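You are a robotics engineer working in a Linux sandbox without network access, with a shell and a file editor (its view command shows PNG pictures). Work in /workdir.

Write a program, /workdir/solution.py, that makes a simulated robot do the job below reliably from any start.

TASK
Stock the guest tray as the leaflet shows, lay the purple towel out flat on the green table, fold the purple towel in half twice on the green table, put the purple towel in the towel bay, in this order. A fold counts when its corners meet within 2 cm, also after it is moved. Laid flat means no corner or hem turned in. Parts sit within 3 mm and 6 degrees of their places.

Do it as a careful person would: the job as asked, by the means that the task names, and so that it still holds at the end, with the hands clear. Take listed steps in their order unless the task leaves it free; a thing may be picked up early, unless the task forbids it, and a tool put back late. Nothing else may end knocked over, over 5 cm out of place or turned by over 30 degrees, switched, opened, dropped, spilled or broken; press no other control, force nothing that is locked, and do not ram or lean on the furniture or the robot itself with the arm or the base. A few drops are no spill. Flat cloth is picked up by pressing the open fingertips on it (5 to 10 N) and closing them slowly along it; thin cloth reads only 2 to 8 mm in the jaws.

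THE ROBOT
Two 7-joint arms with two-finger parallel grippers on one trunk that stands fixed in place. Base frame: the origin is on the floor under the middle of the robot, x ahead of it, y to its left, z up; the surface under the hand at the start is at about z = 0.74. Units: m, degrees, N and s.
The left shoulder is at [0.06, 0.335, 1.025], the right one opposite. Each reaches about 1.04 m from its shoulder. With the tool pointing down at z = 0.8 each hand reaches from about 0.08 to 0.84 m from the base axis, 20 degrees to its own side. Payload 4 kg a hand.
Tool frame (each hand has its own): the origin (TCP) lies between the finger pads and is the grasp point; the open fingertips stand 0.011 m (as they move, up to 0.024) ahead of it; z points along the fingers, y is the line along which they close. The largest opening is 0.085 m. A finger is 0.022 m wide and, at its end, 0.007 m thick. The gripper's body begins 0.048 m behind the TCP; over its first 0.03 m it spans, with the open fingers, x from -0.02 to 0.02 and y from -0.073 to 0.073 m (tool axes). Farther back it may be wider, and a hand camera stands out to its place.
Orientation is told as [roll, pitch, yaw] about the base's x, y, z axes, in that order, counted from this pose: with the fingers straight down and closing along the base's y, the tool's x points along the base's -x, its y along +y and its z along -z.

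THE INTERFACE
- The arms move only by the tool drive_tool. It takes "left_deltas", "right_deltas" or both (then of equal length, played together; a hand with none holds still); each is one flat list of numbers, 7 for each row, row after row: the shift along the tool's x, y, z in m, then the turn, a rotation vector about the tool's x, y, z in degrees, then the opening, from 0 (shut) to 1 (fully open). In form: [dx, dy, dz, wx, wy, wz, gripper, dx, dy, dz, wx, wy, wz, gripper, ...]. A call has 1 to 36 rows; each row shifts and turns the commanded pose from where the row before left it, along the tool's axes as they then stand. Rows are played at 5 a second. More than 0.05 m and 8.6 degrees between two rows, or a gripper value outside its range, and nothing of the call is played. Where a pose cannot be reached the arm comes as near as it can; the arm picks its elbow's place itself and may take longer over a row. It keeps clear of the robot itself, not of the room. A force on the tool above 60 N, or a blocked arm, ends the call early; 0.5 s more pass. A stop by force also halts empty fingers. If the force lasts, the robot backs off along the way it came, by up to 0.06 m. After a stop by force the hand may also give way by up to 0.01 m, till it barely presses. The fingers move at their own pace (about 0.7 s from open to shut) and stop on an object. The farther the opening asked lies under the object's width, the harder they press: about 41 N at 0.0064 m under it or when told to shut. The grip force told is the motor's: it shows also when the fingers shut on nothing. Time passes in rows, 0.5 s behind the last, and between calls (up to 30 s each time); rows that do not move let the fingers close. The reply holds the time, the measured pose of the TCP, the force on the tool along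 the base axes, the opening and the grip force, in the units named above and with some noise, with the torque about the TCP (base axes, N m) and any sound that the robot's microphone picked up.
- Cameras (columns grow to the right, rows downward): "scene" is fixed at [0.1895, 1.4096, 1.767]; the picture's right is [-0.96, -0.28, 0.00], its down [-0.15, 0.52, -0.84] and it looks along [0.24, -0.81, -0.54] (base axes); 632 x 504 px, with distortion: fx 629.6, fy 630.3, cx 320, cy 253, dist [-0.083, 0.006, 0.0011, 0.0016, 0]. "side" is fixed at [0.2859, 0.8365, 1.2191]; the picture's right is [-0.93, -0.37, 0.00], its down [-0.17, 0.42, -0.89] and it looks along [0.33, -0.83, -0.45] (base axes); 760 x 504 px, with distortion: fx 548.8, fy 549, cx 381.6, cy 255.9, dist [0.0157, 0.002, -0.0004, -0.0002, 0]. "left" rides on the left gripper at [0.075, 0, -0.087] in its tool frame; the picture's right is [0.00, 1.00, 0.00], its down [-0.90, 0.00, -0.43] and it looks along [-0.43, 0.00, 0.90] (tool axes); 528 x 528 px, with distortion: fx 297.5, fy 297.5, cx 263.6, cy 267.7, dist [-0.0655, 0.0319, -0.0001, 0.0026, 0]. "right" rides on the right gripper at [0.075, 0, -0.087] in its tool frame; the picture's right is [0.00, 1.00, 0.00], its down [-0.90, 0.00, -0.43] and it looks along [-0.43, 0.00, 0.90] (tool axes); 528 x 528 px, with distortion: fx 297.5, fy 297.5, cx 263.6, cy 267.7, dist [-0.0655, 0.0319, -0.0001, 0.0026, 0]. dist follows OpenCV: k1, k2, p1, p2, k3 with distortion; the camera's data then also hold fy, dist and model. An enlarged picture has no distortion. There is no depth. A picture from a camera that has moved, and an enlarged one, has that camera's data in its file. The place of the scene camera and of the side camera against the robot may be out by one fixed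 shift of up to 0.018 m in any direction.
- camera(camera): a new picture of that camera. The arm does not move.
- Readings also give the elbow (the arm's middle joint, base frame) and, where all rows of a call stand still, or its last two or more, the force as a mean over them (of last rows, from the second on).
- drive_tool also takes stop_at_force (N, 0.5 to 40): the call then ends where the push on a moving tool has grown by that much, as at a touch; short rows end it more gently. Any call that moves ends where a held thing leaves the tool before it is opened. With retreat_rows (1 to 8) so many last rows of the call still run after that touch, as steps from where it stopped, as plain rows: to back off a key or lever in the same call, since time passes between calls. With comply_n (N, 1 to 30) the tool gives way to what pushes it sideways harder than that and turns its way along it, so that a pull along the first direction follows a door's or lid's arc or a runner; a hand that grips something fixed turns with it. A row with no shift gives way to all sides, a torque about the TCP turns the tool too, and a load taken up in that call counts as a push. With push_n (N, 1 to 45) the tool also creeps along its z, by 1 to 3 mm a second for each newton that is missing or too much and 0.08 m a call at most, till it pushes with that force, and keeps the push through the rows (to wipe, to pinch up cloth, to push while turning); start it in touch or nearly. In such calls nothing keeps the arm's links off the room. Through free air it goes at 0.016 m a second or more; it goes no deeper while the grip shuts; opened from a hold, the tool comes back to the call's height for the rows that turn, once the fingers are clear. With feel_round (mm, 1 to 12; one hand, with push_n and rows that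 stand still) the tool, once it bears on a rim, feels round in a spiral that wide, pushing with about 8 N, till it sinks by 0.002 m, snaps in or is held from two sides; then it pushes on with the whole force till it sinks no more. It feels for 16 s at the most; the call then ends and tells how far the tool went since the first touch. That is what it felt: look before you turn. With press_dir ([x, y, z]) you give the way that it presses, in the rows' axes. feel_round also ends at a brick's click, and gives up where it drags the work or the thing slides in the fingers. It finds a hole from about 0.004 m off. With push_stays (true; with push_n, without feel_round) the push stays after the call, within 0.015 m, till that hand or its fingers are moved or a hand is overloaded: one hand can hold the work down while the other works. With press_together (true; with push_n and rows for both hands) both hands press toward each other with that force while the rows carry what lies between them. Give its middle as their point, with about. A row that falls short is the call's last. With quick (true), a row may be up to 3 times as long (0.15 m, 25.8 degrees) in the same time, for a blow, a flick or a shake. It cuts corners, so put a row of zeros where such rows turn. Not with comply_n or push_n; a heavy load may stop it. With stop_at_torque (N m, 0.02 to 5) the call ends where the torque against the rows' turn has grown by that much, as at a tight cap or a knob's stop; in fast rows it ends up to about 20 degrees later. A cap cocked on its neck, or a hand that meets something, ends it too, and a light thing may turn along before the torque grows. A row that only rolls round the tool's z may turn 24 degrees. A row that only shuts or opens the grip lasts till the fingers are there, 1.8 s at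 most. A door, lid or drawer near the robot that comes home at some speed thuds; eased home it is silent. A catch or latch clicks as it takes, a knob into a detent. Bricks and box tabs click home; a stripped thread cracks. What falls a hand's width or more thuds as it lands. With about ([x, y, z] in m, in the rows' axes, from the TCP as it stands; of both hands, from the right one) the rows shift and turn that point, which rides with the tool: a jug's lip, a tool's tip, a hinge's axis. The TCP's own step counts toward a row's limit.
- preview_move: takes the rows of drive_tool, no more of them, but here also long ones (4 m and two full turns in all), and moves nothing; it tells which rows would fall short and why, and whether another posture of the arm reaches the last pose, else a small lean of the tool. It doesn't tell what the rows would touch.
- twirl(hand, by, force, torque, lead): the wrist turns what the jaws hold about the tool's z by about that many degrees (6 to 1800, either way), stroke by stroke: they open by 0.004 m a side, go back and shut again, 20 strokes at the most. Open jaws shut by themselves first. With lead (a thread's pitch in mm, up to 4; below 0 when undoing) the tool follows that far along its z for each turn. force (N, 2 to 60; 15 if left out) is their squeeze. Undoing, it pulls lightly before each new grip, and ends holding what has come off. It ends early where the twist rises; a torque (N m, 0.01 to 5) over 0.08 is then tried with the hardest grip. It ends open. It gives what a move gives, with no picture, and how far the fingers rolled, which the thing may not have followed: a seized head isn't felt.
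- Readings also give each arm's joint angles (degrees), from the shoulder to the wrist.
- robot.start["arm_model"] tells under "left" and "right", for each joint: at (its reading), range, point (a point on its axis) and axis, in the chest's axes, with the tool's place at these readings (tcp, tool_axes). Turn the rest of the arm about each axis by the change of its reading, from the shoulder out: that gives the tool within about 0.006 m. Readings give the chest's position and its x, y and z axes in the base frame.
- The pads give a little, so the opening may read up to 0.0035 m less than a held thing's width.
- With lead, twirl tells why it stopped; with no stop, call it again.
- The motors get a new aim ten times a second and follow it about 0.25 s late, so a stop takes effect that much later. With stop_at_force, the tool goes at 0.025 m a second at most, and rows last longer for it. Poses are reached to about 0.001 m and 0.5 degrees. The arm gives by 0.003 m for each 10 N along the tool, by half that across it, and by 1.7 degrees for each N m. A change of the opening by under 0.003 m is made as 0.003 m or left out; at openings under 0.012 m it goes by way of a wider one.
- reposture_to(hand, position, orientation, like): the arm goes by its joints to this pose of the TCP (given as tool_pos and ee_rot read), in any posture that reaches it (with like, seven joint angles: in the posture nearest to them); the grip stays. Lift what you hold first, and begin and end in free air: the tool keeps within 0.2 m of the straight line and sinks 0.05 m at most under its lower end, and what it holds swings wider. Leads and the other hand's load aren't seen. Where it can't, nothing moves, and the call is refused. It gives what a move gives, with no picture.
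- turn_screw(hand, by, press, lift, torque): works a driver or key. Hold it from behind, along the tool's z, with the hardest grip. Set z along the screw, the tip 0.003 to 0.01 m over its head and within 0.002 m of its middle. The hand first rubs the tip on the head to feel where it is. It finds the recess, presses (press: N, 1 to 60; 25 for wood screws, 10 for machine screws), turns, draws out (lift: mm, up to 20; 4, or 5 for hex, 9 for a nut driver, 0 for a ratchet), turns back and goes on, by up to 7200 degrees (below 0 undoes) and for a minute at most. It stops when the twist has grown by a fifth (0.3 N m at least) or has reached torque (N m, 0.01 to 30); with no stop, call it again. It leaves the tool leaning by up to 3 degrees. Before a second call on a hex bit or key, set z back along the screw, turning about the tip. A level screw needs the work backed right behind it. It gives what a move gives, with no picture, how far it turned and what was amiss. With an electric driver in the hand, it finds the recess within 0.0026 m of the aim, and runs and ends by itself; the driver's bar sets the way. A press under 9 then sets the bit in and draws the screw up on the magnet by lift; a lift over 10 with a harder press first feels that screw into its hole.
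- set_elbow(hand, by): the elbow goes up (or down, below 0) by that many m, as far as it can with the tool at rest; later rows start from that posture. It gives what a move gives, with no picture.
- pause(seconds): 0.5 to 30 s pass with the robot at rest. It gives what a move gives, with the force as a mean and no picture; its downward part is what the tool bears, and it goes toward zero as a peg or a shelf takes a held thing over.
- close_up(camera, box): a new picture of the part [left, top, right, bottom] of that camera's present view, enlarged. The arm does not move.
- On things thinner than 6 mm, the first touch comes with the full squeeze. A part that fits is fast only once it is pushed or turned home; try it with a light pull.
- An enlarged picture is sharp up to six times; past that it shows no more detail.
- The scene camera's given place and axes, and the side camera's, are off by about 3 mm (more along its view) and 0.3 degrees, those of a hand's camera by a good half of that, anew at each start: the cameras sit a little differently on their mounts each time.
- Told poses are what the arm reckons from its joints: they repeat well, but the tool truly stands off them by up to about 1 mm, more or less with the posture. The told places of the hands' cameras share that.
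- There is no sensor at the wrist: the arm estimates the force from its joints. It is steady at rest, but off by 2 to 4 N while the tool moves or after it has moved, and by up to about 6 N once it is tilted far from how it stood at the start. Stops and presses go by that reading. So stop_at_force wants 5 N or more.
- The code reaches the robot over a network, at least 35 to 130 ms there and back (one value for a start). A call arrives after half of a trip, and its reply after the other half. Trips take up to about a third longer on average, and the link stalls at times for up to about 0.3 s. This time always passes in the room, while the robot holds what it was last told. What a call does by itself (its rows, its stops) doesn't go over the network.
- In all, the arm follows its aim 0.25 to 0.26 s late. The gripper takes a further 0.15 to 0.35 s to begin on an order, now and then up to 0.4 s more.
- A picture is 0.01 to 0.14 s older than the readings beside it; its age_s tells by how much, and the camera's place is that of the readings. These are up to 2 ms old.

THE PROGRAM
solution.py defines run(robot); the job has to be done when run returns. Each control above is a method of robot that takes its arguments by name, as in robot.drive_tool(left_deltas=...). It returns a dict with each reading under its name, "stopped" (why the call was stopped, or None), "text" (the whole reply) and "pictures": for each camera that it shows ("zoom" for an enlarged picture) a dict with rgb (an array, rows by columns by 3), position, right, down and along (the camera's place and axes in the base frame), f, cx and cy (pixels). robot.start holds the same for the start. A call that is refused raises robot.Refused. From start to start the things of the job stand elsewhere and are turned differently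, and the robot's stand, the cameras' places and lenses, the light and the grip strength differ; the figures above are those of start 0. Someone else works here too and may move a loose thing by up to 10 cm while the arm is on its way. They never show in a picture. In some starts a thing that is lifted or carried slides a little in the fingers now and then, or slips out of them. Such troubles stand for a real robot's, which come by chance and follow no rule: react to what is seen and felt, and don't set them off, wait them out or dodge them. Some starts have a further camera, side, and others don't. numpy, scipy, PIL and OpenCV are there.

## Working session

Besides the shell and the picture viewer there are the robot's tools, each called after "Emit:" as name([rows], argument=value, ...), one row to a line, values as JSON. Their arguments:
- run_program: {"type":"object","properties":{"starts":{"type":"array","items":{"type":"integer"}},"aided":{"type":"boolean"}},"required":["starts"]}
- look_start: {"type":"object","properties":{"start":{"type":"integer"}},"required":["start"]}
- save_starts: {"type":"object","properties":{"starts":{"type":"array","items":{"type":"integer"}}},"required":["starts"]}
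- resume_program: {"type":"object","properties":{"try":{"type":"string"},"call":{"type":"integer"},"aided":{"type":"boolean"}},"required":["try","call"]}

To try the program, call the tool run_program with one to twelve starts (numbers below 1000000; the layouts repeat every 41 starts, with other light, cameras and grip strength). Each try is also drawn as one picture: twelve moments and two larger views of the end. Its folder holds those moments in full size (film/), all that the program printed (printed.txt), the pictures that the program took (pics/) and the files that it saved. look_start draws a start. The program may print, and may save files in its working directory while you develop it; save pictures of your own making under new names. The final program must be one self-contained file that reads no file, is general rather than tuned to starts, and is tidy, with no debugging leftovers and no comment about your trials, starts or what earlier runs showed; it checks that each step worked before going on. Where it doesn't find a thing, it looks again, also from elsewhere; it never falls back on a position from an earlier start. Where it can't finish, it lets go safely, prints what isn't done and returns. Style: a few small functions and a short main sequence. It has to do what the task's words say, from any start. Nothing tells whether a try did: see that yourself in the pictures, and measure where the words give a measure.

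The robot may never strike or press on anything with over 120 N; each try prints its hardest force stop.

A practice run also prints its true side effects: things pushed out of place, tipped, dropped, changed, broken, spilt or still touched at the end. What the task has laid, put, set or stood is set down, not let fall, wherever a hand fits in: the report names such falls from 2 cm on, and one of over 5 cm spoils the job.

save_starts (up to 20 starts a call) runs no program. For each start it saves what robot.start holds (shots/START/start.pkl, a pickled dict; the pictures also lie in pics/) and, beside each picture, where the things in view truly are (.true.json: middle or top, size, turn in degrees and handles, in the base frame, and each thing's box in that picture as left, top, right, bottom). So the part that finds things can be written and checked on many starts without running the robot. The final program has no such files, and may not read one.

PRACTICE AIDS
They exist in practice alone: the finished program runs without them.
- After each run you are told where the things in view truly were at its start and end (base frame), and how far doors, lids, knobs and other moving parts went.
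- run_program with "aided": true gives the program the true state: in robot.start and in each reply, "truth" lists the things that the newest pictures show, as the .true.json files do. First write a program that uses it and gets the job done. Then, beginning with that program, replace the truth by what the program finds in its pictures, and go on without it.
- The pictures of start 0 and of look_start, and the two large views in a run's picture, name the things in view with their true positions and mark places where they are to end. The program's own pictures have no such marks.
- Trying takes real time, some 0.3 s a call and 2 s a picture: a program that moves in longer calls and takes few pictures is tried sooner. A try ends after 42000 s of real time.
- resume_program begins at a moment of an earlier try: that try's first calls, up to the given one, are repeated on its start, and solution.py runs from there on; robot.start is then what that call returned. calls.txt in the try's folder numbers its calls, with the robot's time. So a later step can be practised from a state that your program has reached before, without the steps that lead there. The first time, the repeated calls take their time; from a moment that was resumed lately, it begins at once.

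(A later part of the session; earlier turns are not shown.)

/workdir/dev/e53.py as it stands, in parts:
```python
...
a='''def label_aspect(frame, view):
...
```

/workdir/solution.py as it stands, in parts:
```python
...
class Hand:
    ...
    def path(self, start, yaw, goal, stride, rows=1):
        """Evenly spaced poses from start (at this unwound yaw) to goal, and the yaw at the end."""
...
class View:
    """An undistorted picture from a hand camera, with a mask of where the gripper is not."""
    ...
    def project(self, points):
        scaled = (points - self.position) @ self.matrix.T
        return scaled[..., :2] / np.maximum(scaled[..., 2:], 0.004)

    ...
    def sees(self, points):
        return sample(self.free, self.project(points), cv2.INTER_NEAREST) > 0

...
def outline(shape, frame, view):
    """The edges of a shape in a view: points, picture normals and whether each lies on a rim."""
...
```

```bash
cd /workdir && cat src/d_vision.py
```

```text
# ---------------------------------------------------------------- pictures

CAMERA_MOUNT, CAMERA_AXIS = np.array([0.075, 0, -0.087]), np.array([-0.43, 0, 0.9])
FAINT_EDGE = 0.005
SURE, LIKELY = 0.74, 0.42  # match scores
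by_score = itemgetter(0)
CELL = 0.004
GRID = np.array([[(x, y, TABLE) for y in np.arange(-0.92, 0.8, CELL)] for x in np.arange(0.16, 1.08, CELL)])


class View:
    """An undistorted picture from a hand camera, with a mask of where the gripper is not."""

    def __init__(self, picture, tool, width, mount, balance=1):
        lens = np.array([[picture['f'], 0, picture['cx']], [0, picture.get('fy', picture['f']), picture['cy']], [0, 0, 1]])
        self.rgb = cv2.undistort(np.float32(picture['rgb'][..., :3] / 255 * balance), lens, np.array(picture.get('dist', [0.0] * 5)))
        self.position = place(tool, mount)
        self.matrix = lens @ np.array([picture['right'], picture['down'], picture['along']])
        self.free = np.ones(self.rgb.shape[:2], np.uint8)
        for block in hand_blocks(width)[:10]:
            corners = np.array(list(itertools.product(*block.T)))
            self.fill(self.free, place(tool, corners), 0)
        self.free = cv2.erode(self.free, np.ones((5, 5), np.uint8), borderValue=0)

    def depth(self, points):
        return (points - self.position) @ self.matrix[2]

    def project(self, points):
        scaled = (points - self.position) @ self.matrix.T
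        return scaled[..., :2] / np.maximum(scaled[..., 2:], 0.004)

    def pixels_per_metre(self, point):
        return np.linalg.norm(np.cross(self.matrix[0], self.matrix[2])) / max(self.depth(point), 0.05)

    def on_level(self, pixels, height):
        """Where the rays through these pixels meet a level plane."""
        rays = np.insert(np.asarray(pixels, float), 2, 1, axis=-1) @ np.linalg.inv(self.matrix).T
        return self.position + rays * (height - self.position[2]) / np.minimum(rays[..., 2:], -1e-3)

    def fill(self, image, points, value):
        cv2.fillConvexPoly(image, cv2.convexHull(np.int32(np.round(self.project(points)))), value)

    def sees(self, points):
        return sample(self.free, self.project(points), cv2.INTER_NEAREST) > 0

    def without(self, things):
        """The same view with the outlines of these things masked out."""
        view = copy.copy(self)
        view.free = self.free.copy()
        for thing in things:
            for solid in thing.shape.solids:
                grown = solid + 0.002 * unit(solid - solid.mean(0))
                self.fill(view.free, place(thing.frame, grown), 0)
        view.edges = self.edges * view.free
        return view

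    def table_colour(self):
        pixels = np.argwhere(self.free[::6, ::6])[:, ::-1] * 6
        x, y, _ = self.on_level(pixels, TABLE).T
        colours = self.rgb[pixels[:, 1], pixels[:, 0]][(x > 0.3) & (x < 0.85) & (abs(y) < 0.65)]
        greenness = np.log(colours[:, 1] / (np.maximum(colours[:, 0], colours[:, 2]) + 0.02) + 0.02)
        return np.median(colours[greenness > np.percentile(greenness, 65)], axis=0)

    def coloured(self, colour):
        """The mask of the pixels within a colour range."""
        (low, high), saturation, value = colour
        hue, s, v = np.moveaxis(self.hsv, -1, 0)
        return np.float32(((hue - low) % 360 <= high - low) & (s >= saturation[0]) & (s <= saturation[1])
                          & (v >= value[0]) & (v <= value[1])) * self.free

    @cached_property
    def hsv(self):
        return cv2.cvtColor(cv2.GaussianBlur(self.rgb, (0, 0), 1.0), cv2.COLOR_RGB2HSV)

    @cached_property
    def tones(self):
        """Brightness and two colour differences; the colours weigh more, as shadows lack them."""
        mix = np.float32([[0.33, 0.34, 0.33], [1.5, -1.5, 0], [0.75, 0.75, -1.5]])
        return cv2.GaussianBlur(np.sqrt(self.rgb + 0.02) @ mix.T, (0, 0), 0.7)

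    @cached_property
    def edges(self):
        """How much each pixel looks like an edge, for eight directions of its normal."""
        across, down = (cv2.Sobel(self.tones, cv2.CV_32F, *order, scale=1 / 8) for order in ((1, 0), (0, 1)))
        total = (across ** 2 + down ** 2).sum(-1)
        maps = []
        for angle in np.float32(np.arange(8) * np.pi / 8):
            power = ((across * np.cos(angle) + down * np.sin(angle)) ** 2).sum(-1)
            maps.append(cv2.GaussianBlur((power / (total + FAINT_EDGE ** 2)) ** 2, (0, 0), 0.8) * self.free)
        return np.array(maps)


def sample(image, pixels, method=cv2.INTER_LINEAR):
    grid = np.float32(pixels).reshape(-1, pixels.shape[-2] if pixels.ndim > 2 else 1, 2)
    return cv2.remap(image, grid, None, method).reshape(pixels.shape[:-1] + image.shape[2:])


def on_grid(image, points):
    """The values of a map of the table under these points."""
    return sample(np.float32(image), (points - GRID[0, 0])[..., 1::-1] / CELL)


def away_from(point):
    """How far each cell of the table is from the vertical through a point."""
    return np.linalg.norm(flat(GRID - point), axis=-1)


def along_loop(view, corners):
    """Points on a closed line, evenly spaced in and around the picture, and its outward normals there."""
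    sides = np.roll(corners, -1, axis=0) - corners
    pieces = 1 + int(abs(sides).max() / 0.02)
    corners = np.vstack([*(corners[:, None] + sides[:, None] * np.arange(pieces)[:, None] / pieces), corners[0]])
    pixels = view.project(corners)
    near = np.clip(pixels, -150, np.array(view.free.shape[::-1]) + 150)
    run = np.concatenate([[0], np.cumsum(np.linalg.norm(np.diff(near, axis=0), axis=1) + 1e-6)])
    count = int(np.clip(run[-1] / 3, 8, 200))
    side, part = np.divmod(np.interp((np.arange(count) + 0.5) * run[-1] / count, run, np.arange(len(run))), 1)
    side, sense = np.int32(side), np.sign(cv2.contourArea(np.float32(pixels), True))
    return corners[side] + part[:, None] * np.diff(corners, axis=0)[side], unit(np.diff(pixels, axis=0)[side, ::-1] * (sense, -sense))


def outline(shape, frame, view):
    """The edges of a shape in a view: points, picture normals and whether each lies on a rim."""
    found, covers = [], []
    for solid in sorted((place(frame, solid) for solid in shape.solids), key=lambda s: distance(s.mean(0), view.position)):
        pixels = np.float32(view.project(solid))
        hull = cv2.convexHull(pixels, returnPoints=False)[:, 0]
        points, normals = along_loop(view, solid[hull])
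        shown = np.array([all(cv2.pointPolygonTest(cover, tuple(pixel), True) < -1 for cover in covers)
                          for pixel in view.project(points)])
        found.append((points[shown], normals[shown], np.zeros(shown.sum(), bool)))
        covers.append(pixels[hull])
    if unit(view.position - place(frame, 2 * shape.middle)) @ frame[:3, 2] > 0.15:
        for rim in shape.rims:
            points, normals = along_loop(view, place(frame, rim))
            found.append((points, normals, np.ones(len(points), bool)))
    return [np.concatenate(column) for column in zip(*found)]


def nearest_edges(view, pixels, normals, on_rim, reach):
    """How far along each normal the picture's edge lies, in pixels, and how clear it is (0 to 1)."""
    steps = np.arange(-reach - 1, reach + 1.1, 0.5)
    lines = pixels[:, None] + normals[:, None] * steps[:, None]
    sideways = normals[:, None, ::-1] * (1, -1)
    profile = sum(sample(view.tones, lines + sideways * side) for side in (-1, 0, 1)) / 3
    slope = profile[:, 2:] - profile[:, :-2]
    strength = np.where(on_rim[:, None], np.maximum(slope[..., 0], 0), np.linalg.norm(slope, axis=-1))
    before, here, after, steps = strength[:, :-2], strength[:, 1:-1], strength[:, 2:], steps[2:-2]
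    clarity = here / (here + 3 * FAINT_EDGE) * (here >= before) * (here > after)
    best = np.arange(len(pixels)), np.argmax(clarity * np.exp(-0.5 * (steps / reach) ** 2), axis=1)
    bend = np.minimum(before + after - 2 * here, -1e-9)[best]
    return steps[best[1]] + np.clip(0.25 * (before - after)[best] / bend, -0.25, 0.25), clarity[best] ** 2


def refine(shape, frame, views, slack, axes=np.eye(3)):
    """Fit a shape's edges to the pictures. Slack: how far it may shift (mm) and turn on each axis."""
    scaled = np.kron(np.eye(2), axes) / np.concatenate([np.array(slack[:3]) / 1000, np.radians(slack[3:])])
    stiffness, change = scaled @ scaled.T, np.zeros(6)
    for reach in (4, 3, 3, 2, 2, 1.5, 1.5):
        middle = place(frame, shape.middle)
        system, pull = stiffness, -stiffness @ change
        for view in views:
            points, normals, on_rim = outline(shape, frame, view)
            pixels = view.project(points)
            offsets, weights = nearest_edges(view, pixels, normals, on_rim, reach)
            weights *= view.sees(points) / (1 + (2.5 * offsets / reach) ** 2) ** 2
            gain = (normals @ view.matrix[:2] - (normals * pixels).sum(1)[:, None] * view.matrix[2]) / view.depth(points)[:, None]
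            gain = np.hstack([gain, np.cross(points - middle, gain)])
            system, pull = system + gain.T @ (gain * weights[:, None]), pull + gain.T @ (offsets * weights)
        step = np.linalg.solve(system, pull)
        change += step
        frame = pose(middle + step[:3], turn(np.degrees(step[3:]))) @ pose(-middle) @ frame
    return frame


def likeness(shape, frame, layers, shifts):
    """How well the pictures show the shape's edges and colour (0 to 1), for each shift of it."""
    edge, tint, weight = 0, 0, np.full(len(shifts), 1e-9)
    middle = place(frame, shape.middle)
    for view, edges, colour in layers:
        if view.depth(middle) < 0.03:
            continue
        points, normals, on_rim = outline(shape, frame, view)
        enough = min(0.6, 100 / len(points))
        stride = 1 + len(points) // 110 if len(shifts) > 1 else 1
        points, normals, on_rim = points[::stride], normals[::stride], on_rim[::stride]
        pixels = np.clip(np.round(view.project(points + shifts[:, None])), 0, np.array(colour.shape[::-1]) - 1)
        columns, rows = np.moveaxis(np.int32(pixels), -1, 0)
        directions = np.int32(np.round(np.arctan2(normals[:, 1], normals[:, 0]) / np.pi * 8)) % 8
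        seen = view.free[rows, columns].mean(1)
        trust = seen ** 2 / view.depth(middle)
        edge = edge + trust * edges[directions, rows, columns].mean(1) / np.maximum(seen, enough)
        inner = view.project((points + 0.35 * (middle - points))[::2] + shifts[:, None])
        filled = sample(colour, inner).mean(1) / np.maximum(sample(view.free, inner).mean(1), 0.05)
        tint, weight = tint + trust * np.minimum(filled / 0.6, 1), weight + trust
    return edge * (0.2 + 0.8 * tint / weight) / weight


def sweep(shape, guesses, views, radius, pitch, shun=()):
    """Slide each guess over a level grid; (score, pose) for the best place of each, best first."""
    steps = np.arange(-round(radius / pitch), round(radius / pitch) + 1) * pitch
    shifts = np.array([(x, y, 0) for x in steps for y in steps])
    layers = []
    for view in views:
        blur = np.ones((1 + 2 * int(0.6 * pitch * view.pixels_per_metre(guesses[0][:3, 3])),) * 2, np.uint8)
        layers.append((view, np.array([cv2.dilate(edges, blur) for edges in view.edges]), view.coloured(shape.colour)))
    found = []
    for guess in guesses:
        scores = likeness(shape, guess, layers, shifts)
        for other in shun:
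            scores[np.linalg.norm(place(guess, shape.middle) + shifts - other, axis=1) < 0.022] = 0
        found.append((scores.max(), moved(guess, shifts[scores.argmax()])))
    return sorted(found, key=by_score, reverse=True)


def rocked(shape, frame, turns):
    """The pose turned about the shape's middle by each of these rotation vectors."""
    middle = place(frame, shape.middle)
    return [pose(middle, turn(by)) @ pose(-middle) @ frame for by in turns]


def match(shape, guesses, views, radius, slack, shun=(), axes=np.eye(3)):
    """The score and pose of the best fit within a radius of one of the guesses."""
    coarse = min(shape.size.max() / 30, radius / 3)
    fine = min(coarse / 2.3, 2.5 / max(view.pixels_per_metre(guesses[0][:3, 3]) for view in views))
    rough = [frame for _, frame in sweep(shape, guesses, views, radius, coarse, shun)[:4]]
    if min(slack[3:5]) > 5:
        rough += rocked(shape, rough[0], [turn(Z, yaw) @ X * tilt for tilt in (8, 16) for yaw in range(0, 360, 45)])
    close = [frame for _, frame in sweep(shape, rough, views, 1.9 * coarse, fine, shun)[:4]]
    fitted = [refine(shape, frame, views, slack, axes) for frame in close]
    return sweep(shape, fitted, views, 0, 1e-4, shun)[0]


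def contrast(view, frame, points, plain, normals):
    """How much whiter points on a part are than plain ones near them, and how squarely the view faces them."""
    whiteness = np.log(view.rgb.min(-1) + 0.05)
    points, plain = place(frame, points), place(frame, plain)
    facing = (unit(view.position - points) * (normals @ frame[:3, :3].T)).sum(-1) * view.sees(points) * view.sees(plain)
    return (sample(whiteness, view.project(points)) - sample(whiteness, view.project(plain))).mean(0), facing.mean(0)


def label_fit(shape, frame, view):
    """A bottle's lettering against the view, for each degree of spin from this pose: the misfit and the correlation.

    A label out of sight has a middling misfit.
    """
    angles = np.arange(360)
    normals = np.array([turn(Z, angle) @ -Y for angle in angles])
    band = 0.015 * normals + Z * np.arange(0.042, 0.0505, 0.001)[:, None, None]
    ink, facing = contrast(view, frame, band, band * (1, 1, 0.5) + 0.032 * Z, normals)
    ink, weights = np.clip(ink, 0, 0.4), np.maximum(unit(facing) - 0.02, 0) ** 2
    lettering = np.interp(angles - angles[:, None], range(-65, 66, 5), np.array(list(shape.label), int) / 30, period=360)
    printed, seen = (unit((each - (each @ weights)[..., None] / (weights.sum() + 1e-9)) * weights ** 0.5) for each in (lettering, ink))
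    return (lettering - ink) ** 2 @ weights + 2e-5 * lettering @ unit(facing), printed @ seen


def label_aspect(frame, view):
    """How many degrees round the bottle it is from its label to the camera."""
    return angle_between(flat(view.position - frame[:3, 3]), -frame[:3, 1])


def label_spin(shape, frame, views):
    """By how many degrees a bottle has spun from this pose; None if its lettering is not to be seen about there."""
    spins = np.arange(-12, 13)
    facing = [view for view in views if label_aspect(frame, view) < 65]
    correlations = np.array([label_fit(shape, frame, view)[1][spins] for view in facing])
    if facing: note('label spin', spins[correlations.sum(0).argmax()], np.round(correlations.max(1), 2), [round(label_aspect(frame, view)) for view in views])  #dev
    return spins[correlations.sum(0).argmax()] if facing and correlations.max() > 0.5 else None


def label_belies(shape, frame, views):
    """Whether the views show that a bottle is turned otherwise than in this pose."""
    spin = label_spin(shape, frame, views)
    return min(label_aspect(frame, view) for view in views) < 55 if spin is None else abs(spin) > 4


def by_print(frame, views):
    """A toothbrush box's pose, turned end for end if its dark characters are not on its upper half."""
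    normals = np.array([Y, -Y])
    marks = np.array([(x, 0, z) for x in (-0.006, -0.004, 0.004, 0.006) for z in np.arange(0.105, 0.14, 0.002)])[:, None] + 0.009 * normals
    seen = [contrast(view, frame, marks, marks * (1, 1, -1) + 0.16 * Z, normals) for view in views]
    lighter = sum(ink @ np.maximum(facing - 0.1, 0) for ink, facing in seen)
    return frame @ pose(0.16 * Z, turn(Y, 180)) if lighter > 0 else frame


def overhead(views, images, points):
    """The mean of some picture-sized images at these points, over the views that show them."""
    total = sum(sample(image, view.project(points)) for view, image in zip(views, images))
    return total / np.maximum(sum(view.sees(points) * 1.0 for view in views), 1)


def candidates(shape, views, height, zone):
    """Points at this height where the shape's colour goes with edges that cross each other, likeliest first."""
    points, spread = flat(GRID) + Z * height, shape.size.max() / CELL / 2.7
    density = seen = 0
    for view in views:
        evidence = cv2.blur(np.dstack(view.edges), (5, 5)) * view.coloured(shape.colour)[..., None]
        by_direction = cv2.GaussianBlur(sample(evidence, view.project(points)) * zone[..., None], (0, 0), spread)
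        density += np.minimum(by_direction[..., :4], by_direction[..., 4:]).sum(-1)
        seen += cv2.GaussianBlur(np.float32(view.sees(points)), (0, 0), spread)
    density /= np.maximum(seen, 1)
    peaks = (density == ndimage.maximum_filter(density, int(1.5 * spread))) & (density > 0.04 * density.max())
    return points[peaks][np.argsort(-density[peaks])]


def resting(shape, rotation, point, floor):
    """The pose in which the shape, so turned, lies on a floor with its middle over a point."""
    frame = pose(flat(point), rotation) @ pose(-shape.middle)
    return moved(frame, Z * (floor - place(frame, shape.points)[:, 2].min()))


def best_of(matches):
    """The first match that is beyond doubt, or else the best one."""
    best = 0, None
    for score, frame in matches:
        best = (score, frame) if score > best[0] else best
        if score > SURE:
            break
    return best


def search(shape, views, zone, tip, floor, slack, tries, shun=()):
    """Matches for a shape that rests on a floor within a zone, tipped by a given rotation."""
    shape, size = shape.lit(tip), shape.size.max()
    upright = abs(tip[2, 2]) > 0.99
    yaws = np.arange(0, (shape.symmetry or 1) if upright else 360, 7.5 if size > 0.1 else 15)
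    height = place(resting(shape, tip, Z, floor), shape.middle)[2]
    for point in candidates(shape, views, height, zone)[:tries]:
        near = [view for view in views if view.sees(point + flat(shape.points)).any()]
        guesses = [resting(shape, turn(Z, yaw) @ tip, point, floor) for yaw in yaws]
        yield match(shape, guesses, near, min(0.6 * size, 0.03 + 0.35 * size), slack, shun) if near else (0, None)


def camera_mount(shots):
    """Where a hand camera really sits on its hand, from how it shows the open fingertips."""
    picture, tool, _ = shots[-1]
    brightest = np.max([shot[0]['rgb'] for shot in shots], axis=0)
    view = View({**picture, 'rgb': np.clip(brightest, 85, 150)}, tool, JAWS, CAMERA_MOUNT)
    view.free[:] = 1
    guesses = [moved(tool, Z * height) for height in np.arange(-0.005, 0.0051, 0.001)]
    fitted = refine(PADS, sweep(PADS, guesses, [view], 0.006, 0.0004)[0][1], [view], (3, 3, 3, 0.05, 0.05, 0.05))
    return CAMERA_MOUNT - place(inverse(tool), fitted[:3, 3])
```

```bash
cd /workdir && ls dev; cat > dev/ih.py <<'E'
# in-hand views of boxes: overlay of the kept pose
import sys,pickle; sys.path.insert(0,'/workdir')
import solution as S, numpy as np, cv2
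def load(f):
    w=pickle.load(open(f,'rb')); v=S.View.__new__(S.View); v.rgb=np.float32(w['rgb'])/200; v.position=w['position']; v.matrix=w['matrix']; v.free=np.unpackbits(w['free'])[:528*528].reshape(528,528); return w,v
def draw(v,items,box=None,k=2):
    im=cv2.resize(np.uint8(np.clip(v.rgb*220,0,255)),None,fx=k,fy=k,interpolation=cv2.INTER_CUBIC)
    for shape,frame,col in items:
        p,n,r=S.outline(shape,frame,v)
        for q,s in zip(v.project(p),v.sees(p)):
            if s: cv2.circle(im,(int((q[0]+.5)*k),int((q[1]+.5)*k)),1,col,-1)
    if box: im=im[box[1]*k:box[3]*k,box[0]*k:box[2]*k]
    return im[...,::-1]
if __name__=='__main__':
    ims=[]
    for f in sys.argv[1:]:
        w,v=load(f); fr=w['items'][0][1]
        ims+= [draw(v,[],(150,0,380,528)),draw(v,[(S.BOX,fr,(255,0,0))],(150,0,380,528))]
    cv2.imwrite('/workdir/view/a.png',np.hstack(ims))
E
python3 dev/ih.py runs/070_start528/v126_toothbrushbox_seat.pkl runs/070_start528/v096_toothbrushbox_seat.pkl
```

```text
ba.py
col.py
common.py
dc.py
e1.py
e10.py
e11.py
e12.py
e13.py
e14.py
e15.py
e16.py
e2.py
e20.py
e21.py
e3.py
e4.py
e5.py
e53.py
e53b.py
e54.py
e55.py
e56.py
e57.py
e6.py
e60.py
e61.py
e69.py
e7.py
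e8.py
e9.py
exp_base.py
ext.py
f2.py
f3.py
fb.py
fl.py
h_towel_old.py
kv.py
labels.pkl
last.py
lib.py
ll.sh
lw.py
mkexp.py
mkres.py
mkvar.py
oh.py
ov.py
ps.py
pw.py
r57.py
r65.py
r68.py
rp.py
rs.py
s1.py
sg.py
sh.sh
sp.py
st.py
st2.py
st3.py
st4.py
sub.py
t1.py
t10.py
t11.py
t12.py
t13.py
t14.py
t15.py
t16.py
t17.py
t18.py
t19.py
t2.py
t20.py
t21.py
t22.py
t23.py
t24.py
t25.py
t26.py
t27.py
t28.py
t29.py
t3.py
t30.py
t31.py
t32.py
t33.py
t34.py
t35.py
t36.py
t37.py
t38.py
t39.py
t4.py
t40.py
t41.py
t42.py
t43.py
t44.py
t45.py
t46.py
t47.py
t48.py
t49.py
t5.py
t50.py
t51.py
t52.py
t53.py
t54.py
t55.py
t56.py
t6.py
t60.py
t61.py
t62.py
t63.py
t64.py
t7.py
t70.py
t71.py
t72.py
t73.py
t74.py
t75.py
t8.py
t9.py
tl.sh
ts.py
tx.py
tz.py
var.py
x_box.py
xl.sh
y_exp_023.py
y_exp_033.py
y_rel.py
y_trial_old.py
zc.py
zr.py
```

View /workdir/view/a.png

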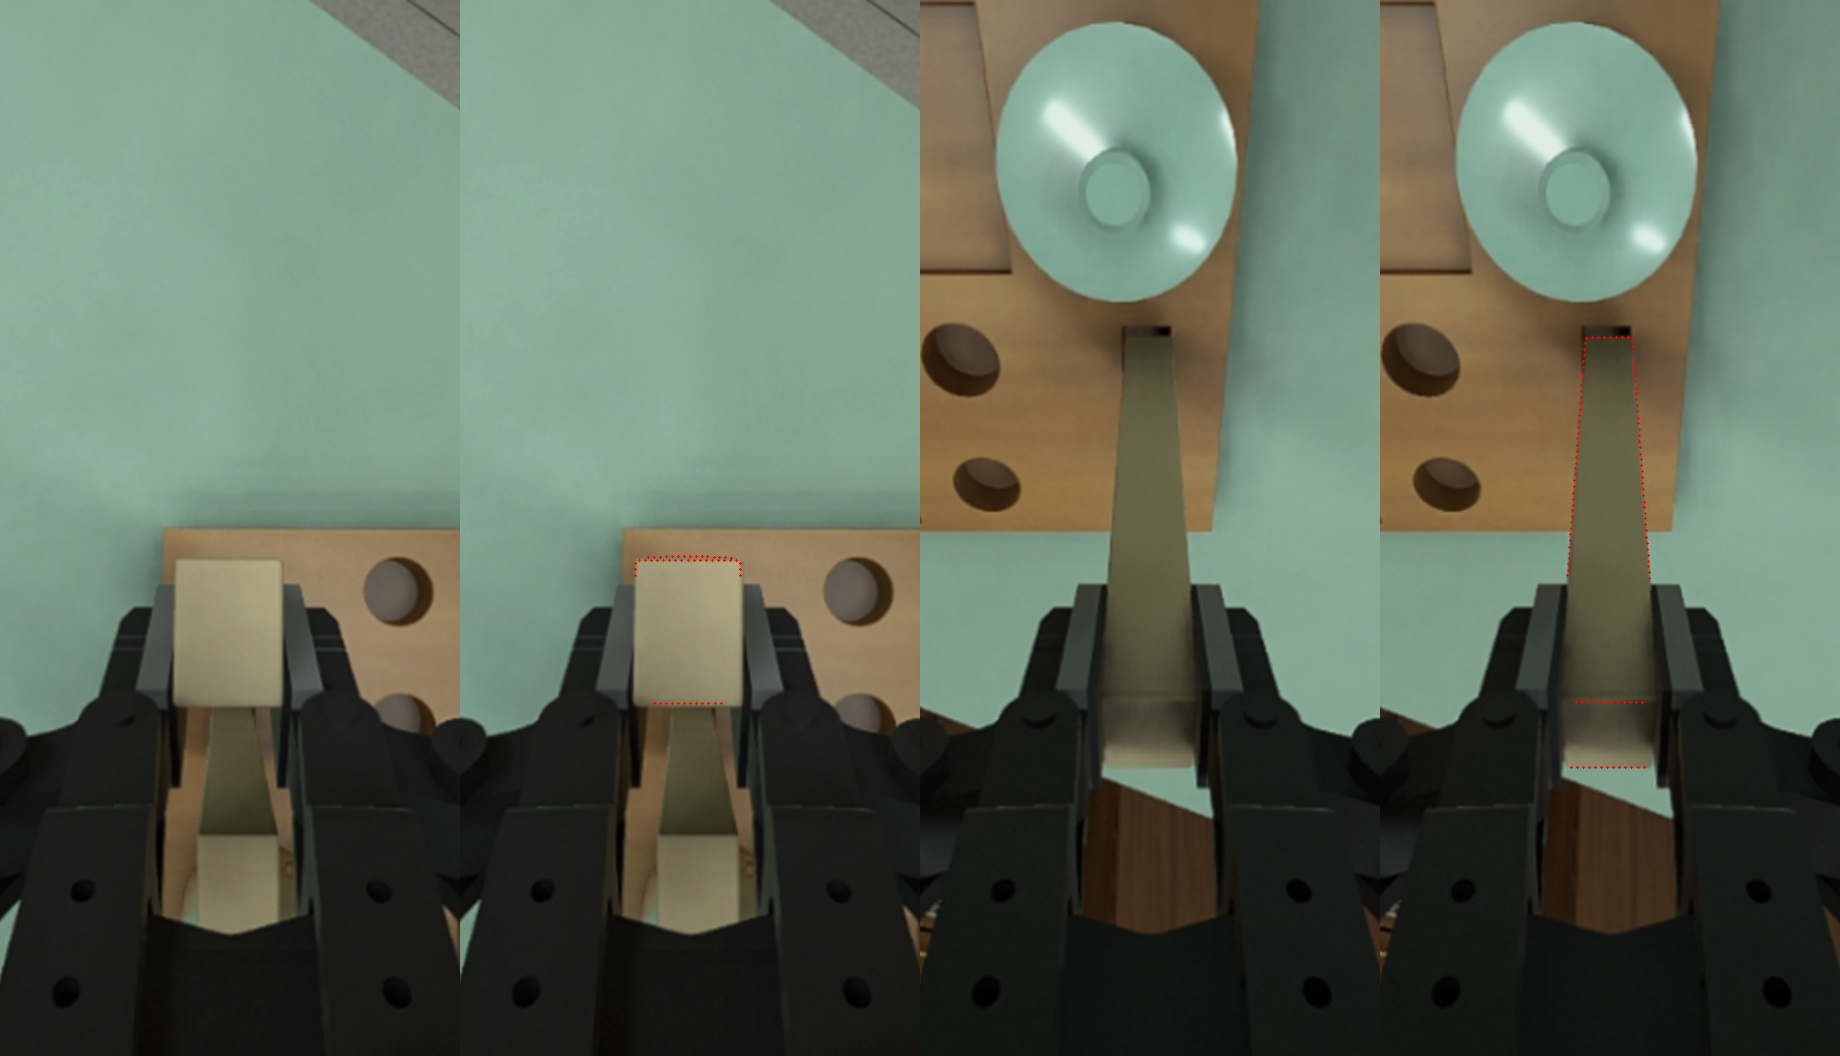

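```bash
cd /workdir && cat src/f_planning.py | sed -n 95,259p
```

```text
            hand.go(corner, opening, 0.025 if hand.load else 0.045).step(hand.aim)
    return hand


def within_reach(hand, tool):
    """The pose, drawn in toward the shoulder if the arm is too short for it."""
    while hand.posture(tool)[1] > 0.73:
        tool = moved(tool, 0.003 * unit(flat(hand.shoulder - backed(tool, WRIST_TO_TOOL)[:3, 3])))
    return tool


def keeps_its_side(hand, tool):
    ends = place(tool, [0 * Z, -WRIST_TO_TOOL * Z])
    return (hand.side * (ends[:, 1] - PARKING[hand.other.name][1])).min() > APART


def park(scene, hand):
    spot = scene.lookout(hand, PARKING[hand.name])
    if not np.allclose(hand.aim, spot, atol=0.02):
        travel(scene, hand, spot, JAWS)
    hand.arrive()


@dataclass
class Plan:
    """A way to move a part: the tool's pose in the part's frame, and the part's pose at the end."""
    cost: float
    hand: Hand
    grip: np.ndarray
    width: float
    goal: np.ndarray


def cheapest(plans):
    return min(plans, key=lambda plan: plan.cost, default=None)


def grips(part, lean):
    """(tool pose in the part's frame, width) for each direction in which the jaws can close on it."""
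    sine, cosine, middle = abs(np.sin(np.radians(lean))), np.cos(np.radians(lean)), part.shape.middle
    tips = middle + (Z * (part.pinch + 8 * sine) / 1000 - middle) * cosine
    for angle in range(0, 360, 90 if part.shape.symmetry else 15):
        width = part.width / 1000 if part.width else part.shape.size[1 - angle // 90 % 2]
        past_axis = (min(width, 0.056) - 0.015) / 4 * sine ** 2
        if part.shape is LID and abs(lean) > 60:  # by its rim instead of its knob
            tips, width, past_axis = 0.0075 * Z, LID.size[0], 0.008
        yield backed(pose(tips, turn(Z, angle) @ turn(Y, lean) @ DOWN), tip_ahead(width) - past_axis), width


def standing(shape, start, spot, step):
    """The poses in which a part that comes from this pose can be let go, so that it stands on a spot."""
    lean = RIGHTING if shape is LID and tilt_of(start) > 60 else np.eye(4)
    return [pose(spot, turn(Z, yaw)) @ lean for yaw in range(0, 360, step)]


def settled(shape, frame):
    """Where a part comes to rest that is let go in this pose."""
    return frame @ inverse(RIGHTING) if shape is LID and 45 < tilt_of(frame) < 75 else frame


class Planner:
    """Chooses how to take hold of one part, so that the hand is clear both there and at the goal."""

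    def __init__(self, scene, part):
        self.scene, self.part, self.costs = scene, part, {}
        self.obstacles = Obstacles(scene, but=part)

    def cost(self, hand, tool, width, room):
        key = hand, width, room, (np.round(tool, 3) + 0.0).tobytes()
        if key not in self.costs:
            self.costs[key] = np.inf
            if tool[2, 2] < -0.45 and keeps_its_side(hand, tool) and hand.reaches(tool) and hand.reaches(backed(tool)):
                opened = hand_points(round(1000 * min(width + room, JAWS)))
                points = [place(backed(tool, by), opened) for by in (0, 0.03, BACK_OFF)]
                gaps = self.obstacles.gaps(np.vstack(points + [place(tool, hand_points(round(1000 * width)))]))
                if gaps.min() > 0.0008:
                    _, span, _, _, winding = hand.posture(tool)
                    self.costs[key] = (2 * np.square(np.maximum(1 - gaps / 0.015, 0)).sum()
                                       + max(abs(winding) - 150, 0) / 30 + max(span - 0.69, 0) * 10)
        return self.costs[key]

    def viewing(self, tool, goal):
        """What it costs if the camera at this pose has a poor view of the seat and the tray."""
        camera, hole = place(tool, CAMERA_MOUNT) + Z * self.part.depth, goal[:3, 3] + Z * self.part.depth
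        hidden = self.obstacles.gaps(np.linspace(camera, hole, 30)[:-6]).min() < 0.009
        off_axis = angle_between(tool[:3, :3] @ CAMERA_AXIS, hole - camera)
        return (2.5 * hidden + max(off_axis - 20, 0) / 3
                + angle_between(flat(tool[:3, 0]), flat(self.scene.tray.middle - hole)) / 90)

    def plans(self, hand, start, goals, seating=False):
        """The possible plans to take the part from a pose to one of the goals."""
        found = []
        for lean in LEANS:
            if found and cheapest(found).cost < abs(lean) / 15 + 1.5:
                break
            for grip, width in grips(self.part, lean):
                pick = start @ grip
                if abs(pick[2, 1]) > 0.4 or np.isinf(self.cost(hand, pick, width, PICK_ROOM)):
                    continue
                yaw = hand.unwound(pick)
                cost = (self.cost(hand, pick, width, PICK_ROOM) + abs(lean) / 20 + abs(yaw - hand.yaw) / 500
                        + 2 * abs(pick[2, 1]) + max(angle_between(pick[:3, 2], -Z) - 45, 0) / 20)
                for goal in goals:
                    put = goal @ grip
                    total = cost + self.cost(hand, put, width, PUT_ROOM)
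                    if np.isfinite(total):
                        total += abs(hand.unwound(put) - yaw) / 400 + (self.viewing(put, goal) if seating else 0)
                        found.append(Plan(total, hand, grip, width, goal))
        return found

    def to_seat(self, start):
        """The best plan for the right hand to take the part from this pose to its seat, if any."""
        seat, shape = self.scene.seat(self.part), self.part.shape
        goals = [seat @ pose(rotation=turn(Z, spin)) for spin in range(0, 360, 360 if shape.label else shape.symmetry or 15)]
        return cheapest(self.plans(self.scene.arms.right, start, goals, seating=True))

    def to_relay(self):
        """The best plan to stand the part where the right hand can take it on from, if any."""
        shape = self.part.shape
        for spot, hand in itertools.product(relay_spots(self.scene, self.part), self.scene.arms.hands):
            goals = standing(shape, self.part.frame, spot, 15)
            plans = self.plans(hand, self.part.frame, goals)
            best = [cheapest(plan for plan in plans if plan.goal is goal) for goal in goals]
            best = sorted(filter(None, best), key=lambda plan: plan.cost)[:24 if shape.label else 12 if shape.symmetry else 1]
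            options = [(plan.cost + onward.cost, plan) for plan in best if (onward := self.to_seat(settled(shape, plan.goal)))]
            if options:
                return min(options, key=by_score)[1]
        return None

    def to_turn_over(self):
        """The best plan to lay an awkward part down on its side, turned so that it can be stood up, if any."""
        hands, shape = self.scene.arms.hands, self.part.shape
        for spot in relay_spots(self.scene, self.part):
            upright = standing(shape, pose(spot, shape.sides[0]), spot, 45)
            options = []
            for yaw, tip in itertools.product(range(0, 360, 30), shape.sides):
                goals = [resting(shape, turn(Z, yaw) @ tip @ turn(Z, roll), spot, TABLE)
                         for roll in range(0, 360, 180 if shape.symmetry else 30)]
                there = cheapest(plan for hand in hands for plan in self.plans(hand, self.part.frame, goals))
                onward = there and cheapest(plan for hand in hands for plan in self.plans(hand, there.goal, upright))
                options += [(there.cost + onward.cost, there)] if onward else []
            if options:
                return min(options, key=by_score)[1]
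        return None


def relay_spots(scene, part):
    """Bare spots of the table that both hands reach, the roomiest first."""
    on_table = place(part.frame, part.shape.points)[:, 2].min() < TABLE + 0.003
    bare = scene.bare | (away_from(part.middle) < 0.04) & scene.table & ~scene.towel & on_table
    bare &= ~scene.tray.covers(GRID) & ~scene.board.covers(GRID)
    for other in scene.parts:
        if other is not part and other.frame is not None:
            bare &= away_from(other.middle) > 0.04
    room = ndimage.distance_transform_edt(ndimage.binary_closing(bare, iterations=2)) * CELL
    worth = np.minimum(room, 0.055) + 0.3 * np.minimum(ndimage.distance_transform_edt(scene.table) * CELL, 0.15)
    worth -= 0.04 * abs(GRID[..., 1] - (scene.tray.middle[1] + 0.42)) + 0.1 * np.maximum(GRID[..., 0] - 0.5, 0)
    for hand in scene.arms.hands:
        worth -= np.maximum(away_from(hand.shoulder) - 0.66, 0) + np.maximum(0.33 - away_from(hand.shoulder), 0)
    worth[(room < 0.035) | (GRID[..., 1] > PARKING['left'][1] - APART - 0.02)] = -1
    for _ in range(3):
        spot = GRID[np.unravel_index(worth.argmax(), worth.shape)]
        if worth.max() > -1:
            yield spot
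        worth[away_from(spot) < 0.06] = -1
```

```bash
cd /workdir && cat > dev/bg.py <<'E'
# box seatings by grip
import re,glob,sys,collections
st=collections.defaultdict(list)
for f in sorted(glob.glob('/workdir/runs/0[4-9]*_start*/log.txt')):
    if int(f.split('/')[-2][:3])<int(sys.argv[1]): continue
    T=open(f).read()
    for m in re.finditer(r'seat toothbrush box ([\d.]+) grip \[\s*(\S+)\s+\S+\s+\S+\s*\] yaw (\S+) tilt (\S+)\n((?:.*\n)*?)(.*(?:check toothbrush|Trouble).*)',T):
        n=len(re.findall('lowered tooth',m.group(5)))
        st[(round(float(m.group(2))),m.group(3).replace('-',''),m.group(4))].append((f.split('/')[-2].replace('_start','_'),m.group(1),n,'SLID' in m.group(5),'Trouble' in m.group(6)))
for k,v in sorted(st.items()):
    print(k,len(v),'first go',sum(x[2]==1 and not x[4] for x in v),'slid',sum(x[3] for x in v))
    print('    ',[x for x in v if x[2]>1 or k[2]=='150.0'])
E
python3 dev/bg.py 44
```

```text
(-12, '0.0', '150.0') 17 first go 6 slid 9
     [('052_235', '4.81', 1, False, False), ('053_12', '4.78', 2, True, False), ('053_30', '4.81', 5, True, True), ('053_30', '4.83', 2, False, False), ('053_36', '4.8', 2, False, False), ('056_358', '4.82', 1, False, False), ('056_364', '4.8', 1, False, False), ('067_399', '4.82', 5, True, True), ('067_399', '4.83', 5, True, True), ('067_399', '5.02', 1, False, False), ('070_522', '4.82', 1, False, False), ('070_528', '4.81', 5, True, True), ('070_528', '4.59', 5, True, True), ('070_528', '4.6', 5, True, True), ('070_528', '4.65', 5, True, True), ('070_528', '4.6', 5, True, True), ('070_528', '4.61', 1, False, False)]
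(-6, '0.0', '165.0') 8 first go 6 slid 1
     [('053_34', '2.59', 2, True, False)]
(0, '0.0', '180.0') 14 first go 12 slid 3
     [('067_425', '1.48', 2, True, False), ('070_505', '1.41', 2, True, False)]
(0, '180.0', '180.0') 4 first go 4 slid 0
     []
(0, '90.0', '165.0') 30 first go 24 slid 6
     [('052_229', '4.77', 10, True, True), ('052_229', '4.77', 10, True, True), ('053_4', '1.45', 2, False, False), ('053_7', '1.3', 2, True, False)]
(0, '90.0', '180.0') 16 first go 16 slid 0
     []
(6, '0.0', '165.0') 6 first go 6 slid 2
     []
```

```bash
cd /workdir && sed -n 1,30p src/f_planning.py; cat dev/rs.py; ls runs/070_start528/s*.pkl runs/067_start399/s*.pkl
```

```text
# ---------------------------------------------------------------- planning

BACK_OFF = 0.065
PICK_ROOM, PUT_ROOM = 0.016, 0.009  # how much wider than a part the jaws open
APART = 0.21  # how far a working hand keeps from the parked one
LEANS = sorted(range(-165, 181, 15), key=abs)
RIGHTING = pose(0.023 * X, turn(Y, 60)) @ pose(-0.023 * X)  # a lid that is let go leaning like this tips onto its foot


@lru_cache(maxsize=None)
def hand_points(millimetres):
    """Points all over the gripper's surface at this opening."""
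    points = []
    for low, high in hand_blocks(millimetres / 1000):
        spacing = 0.007 if high[2] > -0.02 else 0.014
        grid = np.array(list(itertools.product(*(np.linspace(a, b, 2 + int((b - a) / spacing)) for a, b in zip(low, high)))))
        points.append(grid[(np.isclose(grid, low) | np.isclose(grid, high)).any(1)])
    return np.vstack(points)


def backed(tool, by=BACK_OFF):
    return tool @ pose(-Z * by)


def at_least(tool, height):
    return moved(tool, Z * max(0, height - tool[2, 3]))


class Obstacles:
# sheet of repeats: per start the look before the first repeat and the look after each
import glob,sys,re,cv2,numpy as np
rows=[]
for d in sorted(glob.glob(f'/workdir/runs/{sys.argv[1]}_start*')):
    ins=sorted(glob.glob(d+'/t*_in.jpg')); looks=sorted(glob.glob(d+'/t*_look.jpg')); names=[eval(l)[0] for l in re.findall(r'REP (.*)',open(d+'/log.txt').read())]
    if not ins: continue
    fs=[([l for l in looks if l<ins[0]][-1],d.split('start')[-1])]+[(([l for l in looks if l>f] or [f])[0],n) for f,n in zip(ins,names)]
    T=[]
    for f,n in fs:
        im=cv2.resize(cv2.imread(f)[80:320,80:320],(190,190),interpolation=cv2.INTER_AREA); cv2.putText(im,n,(2,12),0,0.45,(0,0,255),1); T.append(im)
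    rows.append(T)
n=max(map(len,rows)); cv2.imwrite('/workdir/view/a.png',np.hstack([np.vstack(T+[T[0]*0]*(n-len(T))) for T in rows]))
runs/067_start399/s014.pkl
runs/067_start399/s169.pkl
runs/067_start399/s225.pkl
runs/070_start528/s014.pkl
runs/070_start528/s173.pkl
runs/070_start528/s229.pkl
runs/070_start528/s286.pkl
runs/070_start528/s342.pkl
runs/070_start528/s397.pkl
runs/070_start528/s449.pkl
runs/070_start528/s461.pkl
runs/070_start528/s515.pkl
```

```bash
cd /workdir && grep -l "s%03d\|/s0\|'s\*\|/s\*" dev/*.py; cat dev/ps.py | head -30; sed -n 30,95p src/f_planning.py; sed -n 1,158p src/b_motion.py
```

```text
dev/mkres.py
dev/t17.py
dev/t19.py
dev/t27.py
dev/t29.py
dev/t35.py
dev/t36.py
dev/t37.py
dev/t48.py
dev/t51.py
dev/t52.py
dev/t64.py
# sheet of a run's own pictures: ps.py RUN_start COLS first [last] [size]
import sys,glob,cv2,numpy as np,os
d,cols,a=sys.argv[1],int(sys.argv[2]),int(sys.argv[3]); b=int(sys.argv[4]) if len(sys.argv)>4 else 9999; S=int(sys.argv[5]) if len(sys.argv)>5 else 300
fs=[f for f in sorted(glob.glob(f'/workdir/runs/{d}/pics/*.png')) if a<=int(os.path.basename(f)[:3])<=b]
ims=[]
for f in fs:
    im=cv2.resize(cv2.imread(f),(S,S),interpolation=cv2.INTER_AREA); cv2.putText(im,os.path.basename(f)[:-4],(3,14),0,0.5,(0,255,255),1); ims.append(im)
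while len(ims)%cols: ims.append(np.zeros((S,S,3),np.uint8))
cv2.imwrite('/workdir/view/a.png',np.vstack([np.hstack(ims[i:i+cols]) for i in range(0,len(ims),cols)]))
print(len(fs))
class Obstacles:
    """Everything known to be in a hand's way, as boxes and upright cylinders."""

    def __init__(self, scene, but=None, towel=False):
        self.blocks = [(pose((0, 0, -0.5)), np.array([0.17, 0.6, 0.4]), 0)]  # the robot's own stand
        for thing in [scene.tray, scene.board, scene.leaflet, *scene.holders, *scene.parts]:
            if thing.frame is not None and thing is not but:
                for block in thing.shape.blocks or thing.shape.solids:
                    half = np.ptp(block, axis=0) / 2
                    self.add(thing.frame @ pose(block.min(0) + half), half, 0 if thing.shape.symmetry else half[0])
        if towel and scene.towel.any():
            middle, size, yaw = cv2.minAreaRect(np.float32(GRID[scene.towel][:, :2]))
            self.add(pose((*middle, TABLE), turn(Z, yaw)), np.array([size[0] / 2, size[1] / 2, 0.04]), 0.02)

    def add(self, frame, half, corner):
        self.blocks.append((inverse(frame), half, corner))

    def gaps(self, points):
        """How near the points come to the table and to each block."""
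        middle = (points.min(0) + points.max(0)) / 2
        radius = distance(points.max(0), middle)
        gaps = [points[:, 2].min() - TABLE]
        for into, half, corner in self.blocks:
            if np.linalg.norm(np.maximum(abs(place(into, middle)) - half, 0)) < radius + 0.03:
                x, y, z = (abs(place(into, points)) - half + (corner, corner, 0)).T
                side = np.hypot(np.maximum(x, 0), np.maximum(y, 0)) - corner
                gaps.append(np.hypot(np.maximum(side, 0), np.maximum(z, 0)).min())
        return np.array(gaps)


def routes(hand, goal):
    """The corners of ways to a pose: straight ones and then ones that swing aside, the lowest first."""
    aside = np.cross(Z, unit(flat(goal[:3, 3] - hand.aim[:3, 3])))
    for detour, height in itertools.product((0, 0.1, -0.1), np.arange(min(hand.aim[2, 3], goal[2, 3]), 1.16, 0.015)):
        over = at_least(goal, height)
        via = moved(over, detour * aside)
        if not detour or keeps_its_side(hand, via):
            yield [within_reach(hand, corner) for corner in (at_least(hand.aim, height), via, over, goal)]


def travel(scene, hand, goal, opening=None):
    """Queue a move to a pose, by the first route that passes everything."""
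    obstacles = Obstacles(scene, but=hand.load, towel=True)
    points = hand_points(round(1000 * max(hand.opening, opening or 0)))
    if hand.load:
        load = hand.load.shape
        points = np.vstack([points, place(hand.held, load.points[::3]), place(hand.held, (load.points[::3] + load.middle) / 2)])

    def gap(tool):
        return min(obstacles.gaps(place(tool, points)).min(), hand.posture(tool)[1] - 0.24)

    def passes(route, margin):
        start, yaw = hand.aim, hand.yaw
        for corner, need in zip(route, (min(margin, gap(start)) - 0.003, margin, margin, min(margin, gap(goal)) - 0.003)):
            way, yaw = hand.path(start, yaw, corner, 0.02)
            if any(gap(tool) < need for tool in way):
                return False
            start = corner
        return True

    clear = (route for margin in (0.018, 0.006) for route in routes(hand, goal) if passes(route, margin))
    route = next(clear, None) or [within_reach(hand, corner) for corner in (at_least(hand.aim, 1.15), at_least(goal, 1.15), goal)]
    if len(route) < 4 or not passes(route, 0.018) or not np.allclose(route[1], route[2]): note('ROUTE', hand.name, len(route), [mm(c[:3, 3]) for c in route], round(gap(hand.aim), 3), round(gap(goal), 3))  #dev
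    for corner in route:
        if not np.allclose(corner, hand.aim, atol=1e-5):
            hand.go(corner, opening, 0.025 if hand.load else 0.045).step(hand.aim)

# ---------------------------------------------------------------- moving the arms

UPPER_ARM, FOREARM, WRIST_TO_TOOL = 0.421, 0.314, 0.3095


def tip_ahead(width):
    """How far the fingertips stand ahead of the tool point at this opening."""
    return 0.024 - 0.013 * (width / JAWS) ** 2


class Hand:
    """One arm: the pose that it was last sent to, and the rows that wait to be played."""

    def __init__(self, arms, name, side):
        self.arms, self.name, self.side = arms, name, side
        self.shoulder = np.array([0.06, 0.335 * side, 1.025])
        self.opening = min(self.reading('width'), JAWS)
        self.load = self.held = None  # the part in the jaws, and its pose in the tool's frame
        self.resume()

    @property
    def other(self):
        return self.arms.hands[self.side > 0]

    def reading(self, what):
        return self.arms.latest[f'{self.name}_{what}']

    def measured(self):
        rotation = Rotation.from_euler('xyz', self.reading('ee_rot'), degrees=True).as_matrix()
        return pose(self.reading('tool_pos'), rotation @ DOWN)

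    def holds(self):
        return self.reading('grip_force') > 5 and self.reading('width') > self.opening + 0.001

    def resume(self):
        """Carry on from where the arm really is."""
        self.rows, self.aim = [], self.measured()
        self.yaw = self.unwound(self.aim, self.reading('joint angles')[6])

    def wrist_and_elbow(self, tool):
        """Where they are from the shoulder at this pose, with the elbow up."""
        arm = tool[:3, 3] - WRIST_TO_TOOL * tool[:3, 2] - self.shoulder
        along = min((arm @ arm + UPPER_ARM ** 2 - FOREARM ** 2) / (2 * np.linalg.norm(arm)), UPPER_ARM)
        return arm, unit(arm) * along + unit(Z - unit(arm) * unit(arm)[2]) * np.sqrt(UPPER_ARM ** 2 - along ** 2)

    def posture(self, tool):
        """Bearing, span, wrist bend, forearm roll and wrist winding at this pose, with the elbow up."""
        arm, elbow = self.wrist_and_elbow(tool)
        hinge = np.cross(tool[:3, 2], arm - elbow) @ tool[:3, :3]
        winding = nearest_turn(self.side * (90 - heading(hinge)), 15)
        roll = angle_between(tool[:3, :3] @ hinge, np.cross(arm, Z))
        return heading(arm), np.linalg.norm(arm), angle_between(arm - elbow, tool[:3, 2]), roll, winding

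    def unwound(self, tool, winding=15):
        """The yaw of a pose, counted so that the wrist is wound about this much there."""
        bearing, *_, exact = self.posture(tool)
        return nearest_turn(yaw_and_lean(tool)[0], bearing + 180 - self.side * nearest_turn(exact, winding))

    def reaches(self, tool):
        _, span, bend, roll, winding = self.posture(tool)
        return 0.275 < span < 0.72 and 18 < bend < 110 and roll < 85 and -158 < winding < 178

    def path(self, start, yaw, goal, stride, rows=1):
        """Evenly spaced poses from start (at this unwound yaw) to goal, and the yaw at the end."""
        end = self.unwound(goal)
        if abs(nearest_turn(end, yaw) - yaw) < 5:
            end = nearest_turn(end, yaw)
        lean, last_lean = yaw_and_lean(start)[1], yaw_and_lean(goal)[1]
        turning = np.hypot(end - yaw, distance(lean, last_lean)) * 1.06
        count = int(max(rows, np.ceil(distance(start[:3, 3], goal[:3, 3]) / stride), np.ceil(turning / 8)))
        return [tool_pose(start[:3, 3] + (goal[:3, 3] - start[:3, 3]) * t, yaw + (end - yaw) * t,
                          lean + (last_lean - lean) * t) for t in np.arange(1, count + 1) / count], end

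    def step(self, goal, opening=None):
        """Queue one row."""
        change = inverse(self.aim) @ goal
        self.opening = self.opening if opening is None else float(np.clip(opening, 0, JAWS))
        self.rows.append([*change[:3, 3], *rotvec(change[:3, :3]), self.opening / JAWS])
        self.aim = goal

    def go(self, goal, opening=None, stride=0.045, rows=1):
        """Queue a straight move."""
        poses, self.yaw = self.path(self.aim, self.yaw, goal, stride, rows)
        for each in poses:
            self.step(each, opening)
        return self

    def shift(self, by, opening=None, stride=0.045):
        return self.go(moved(self.aim, by), opening, stride)

    def grip(self, opening):
        self.step(self.aim, opening)
        self.play()

    def reposture(self, tool):
        """Go to a pose by the joints, ending with the elbow up."""
        bearing, _, bend, _, winding = self.posture(tool)
        angles = Rotation.from_matrix(tool[:3, :3] @ DOWN).as_euler('xyz', degrees=True)
        self.arms.call('reposture_to', hand=self.name, position=tool[:3, 3].tolist(), orientation=angles.tolist(),
                       like=[-float(bearing), 20, 0, 80, 0, float(bend), float(winding)])
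        self.resume()

    def play(self, **options):
        return self.arms.play(**options)

    def arrive(self):
        """Run the queued rows, and raise the elbow again if it has sunk on the way."""
        self.play()
        sunk = self.shoulder[2] + self.wrist_and_elbow(self.aim)[1][2] - self.reading('elbow')[2]
        if sunk > 0.035:
            note('elbow', self.name, round(sunk, 3), self.reading('joint angles'))  #dev
            with suppress(Trouble):
                self.arms.call('set_elbow', hand=self.name, by=float(sunk))
            self.resume()
            note('   ->', self.reading('joint angles'))  #dev


class Arms:
    """Plays the queued rows of both hands together and keeps the newest readings."""

    def __init__(self, robot):
        self.robot, self.latest = robot, robot.start
        self.left, self.right = self.hands = Hand(self, 'left', 1), Hand(self, 'right', -1)

    def call(self, control, **arguments):
        try:
            reply = getattr(self.robot, control)(**arguments)
        except self.robot.Refused as refusal:
            for hand in self.hands:
                hand.resume()
            raise Trouble(f'{control} was refused: {refusal}') from refusal
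        self.latest = reply if 'left_tool_pos' in reply else self.latest
        return reply

    def play(self, **options):
        """Run the queued rows. With options the tool may feel its way; tells why it stopped."""
        inject(self, options)  #dev
        movers = [hand for hand in self.hands if hand.rows]
        stopped = None
        while not stopped and any(hand.rows for hand in movers):
            count = min(36, max(len(hand.rows) for hand in movers))
            deltas = {}
            for hand in movers:
                rows = (hand.rows + [[0] * 6 + [hand.opening / JAWS]] * count)[:count]
                deltas[f'{hand.name}_deltas'] = [float(value) for row in rows for value in row]
                hand.rows = hand.rows[count:]
            stopped = self.call('drive_tool', **deltas, **options)['stopped']
        for hand in movers:
            error = inverse(hand.aim) @ hand.measured()
            if not options and (np.linalg.norm(error[:3, 3]) > 0.012 or np.linalg.norm(rotvec(error[:3, :3])) > 5):
                stopped = stopped or f'the {hand.name} hand fell short'
            hand.resume()
        if stopped and 'force on the tool changed' not in stopped and 'feel_round' not in options: note('stopped:', stopped, [l for l in self.latest['text'].split('\n') if 'reach' in l])  #dev
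        if stopped and not options:
            raise Trouble(stopped)
        return stopped
```

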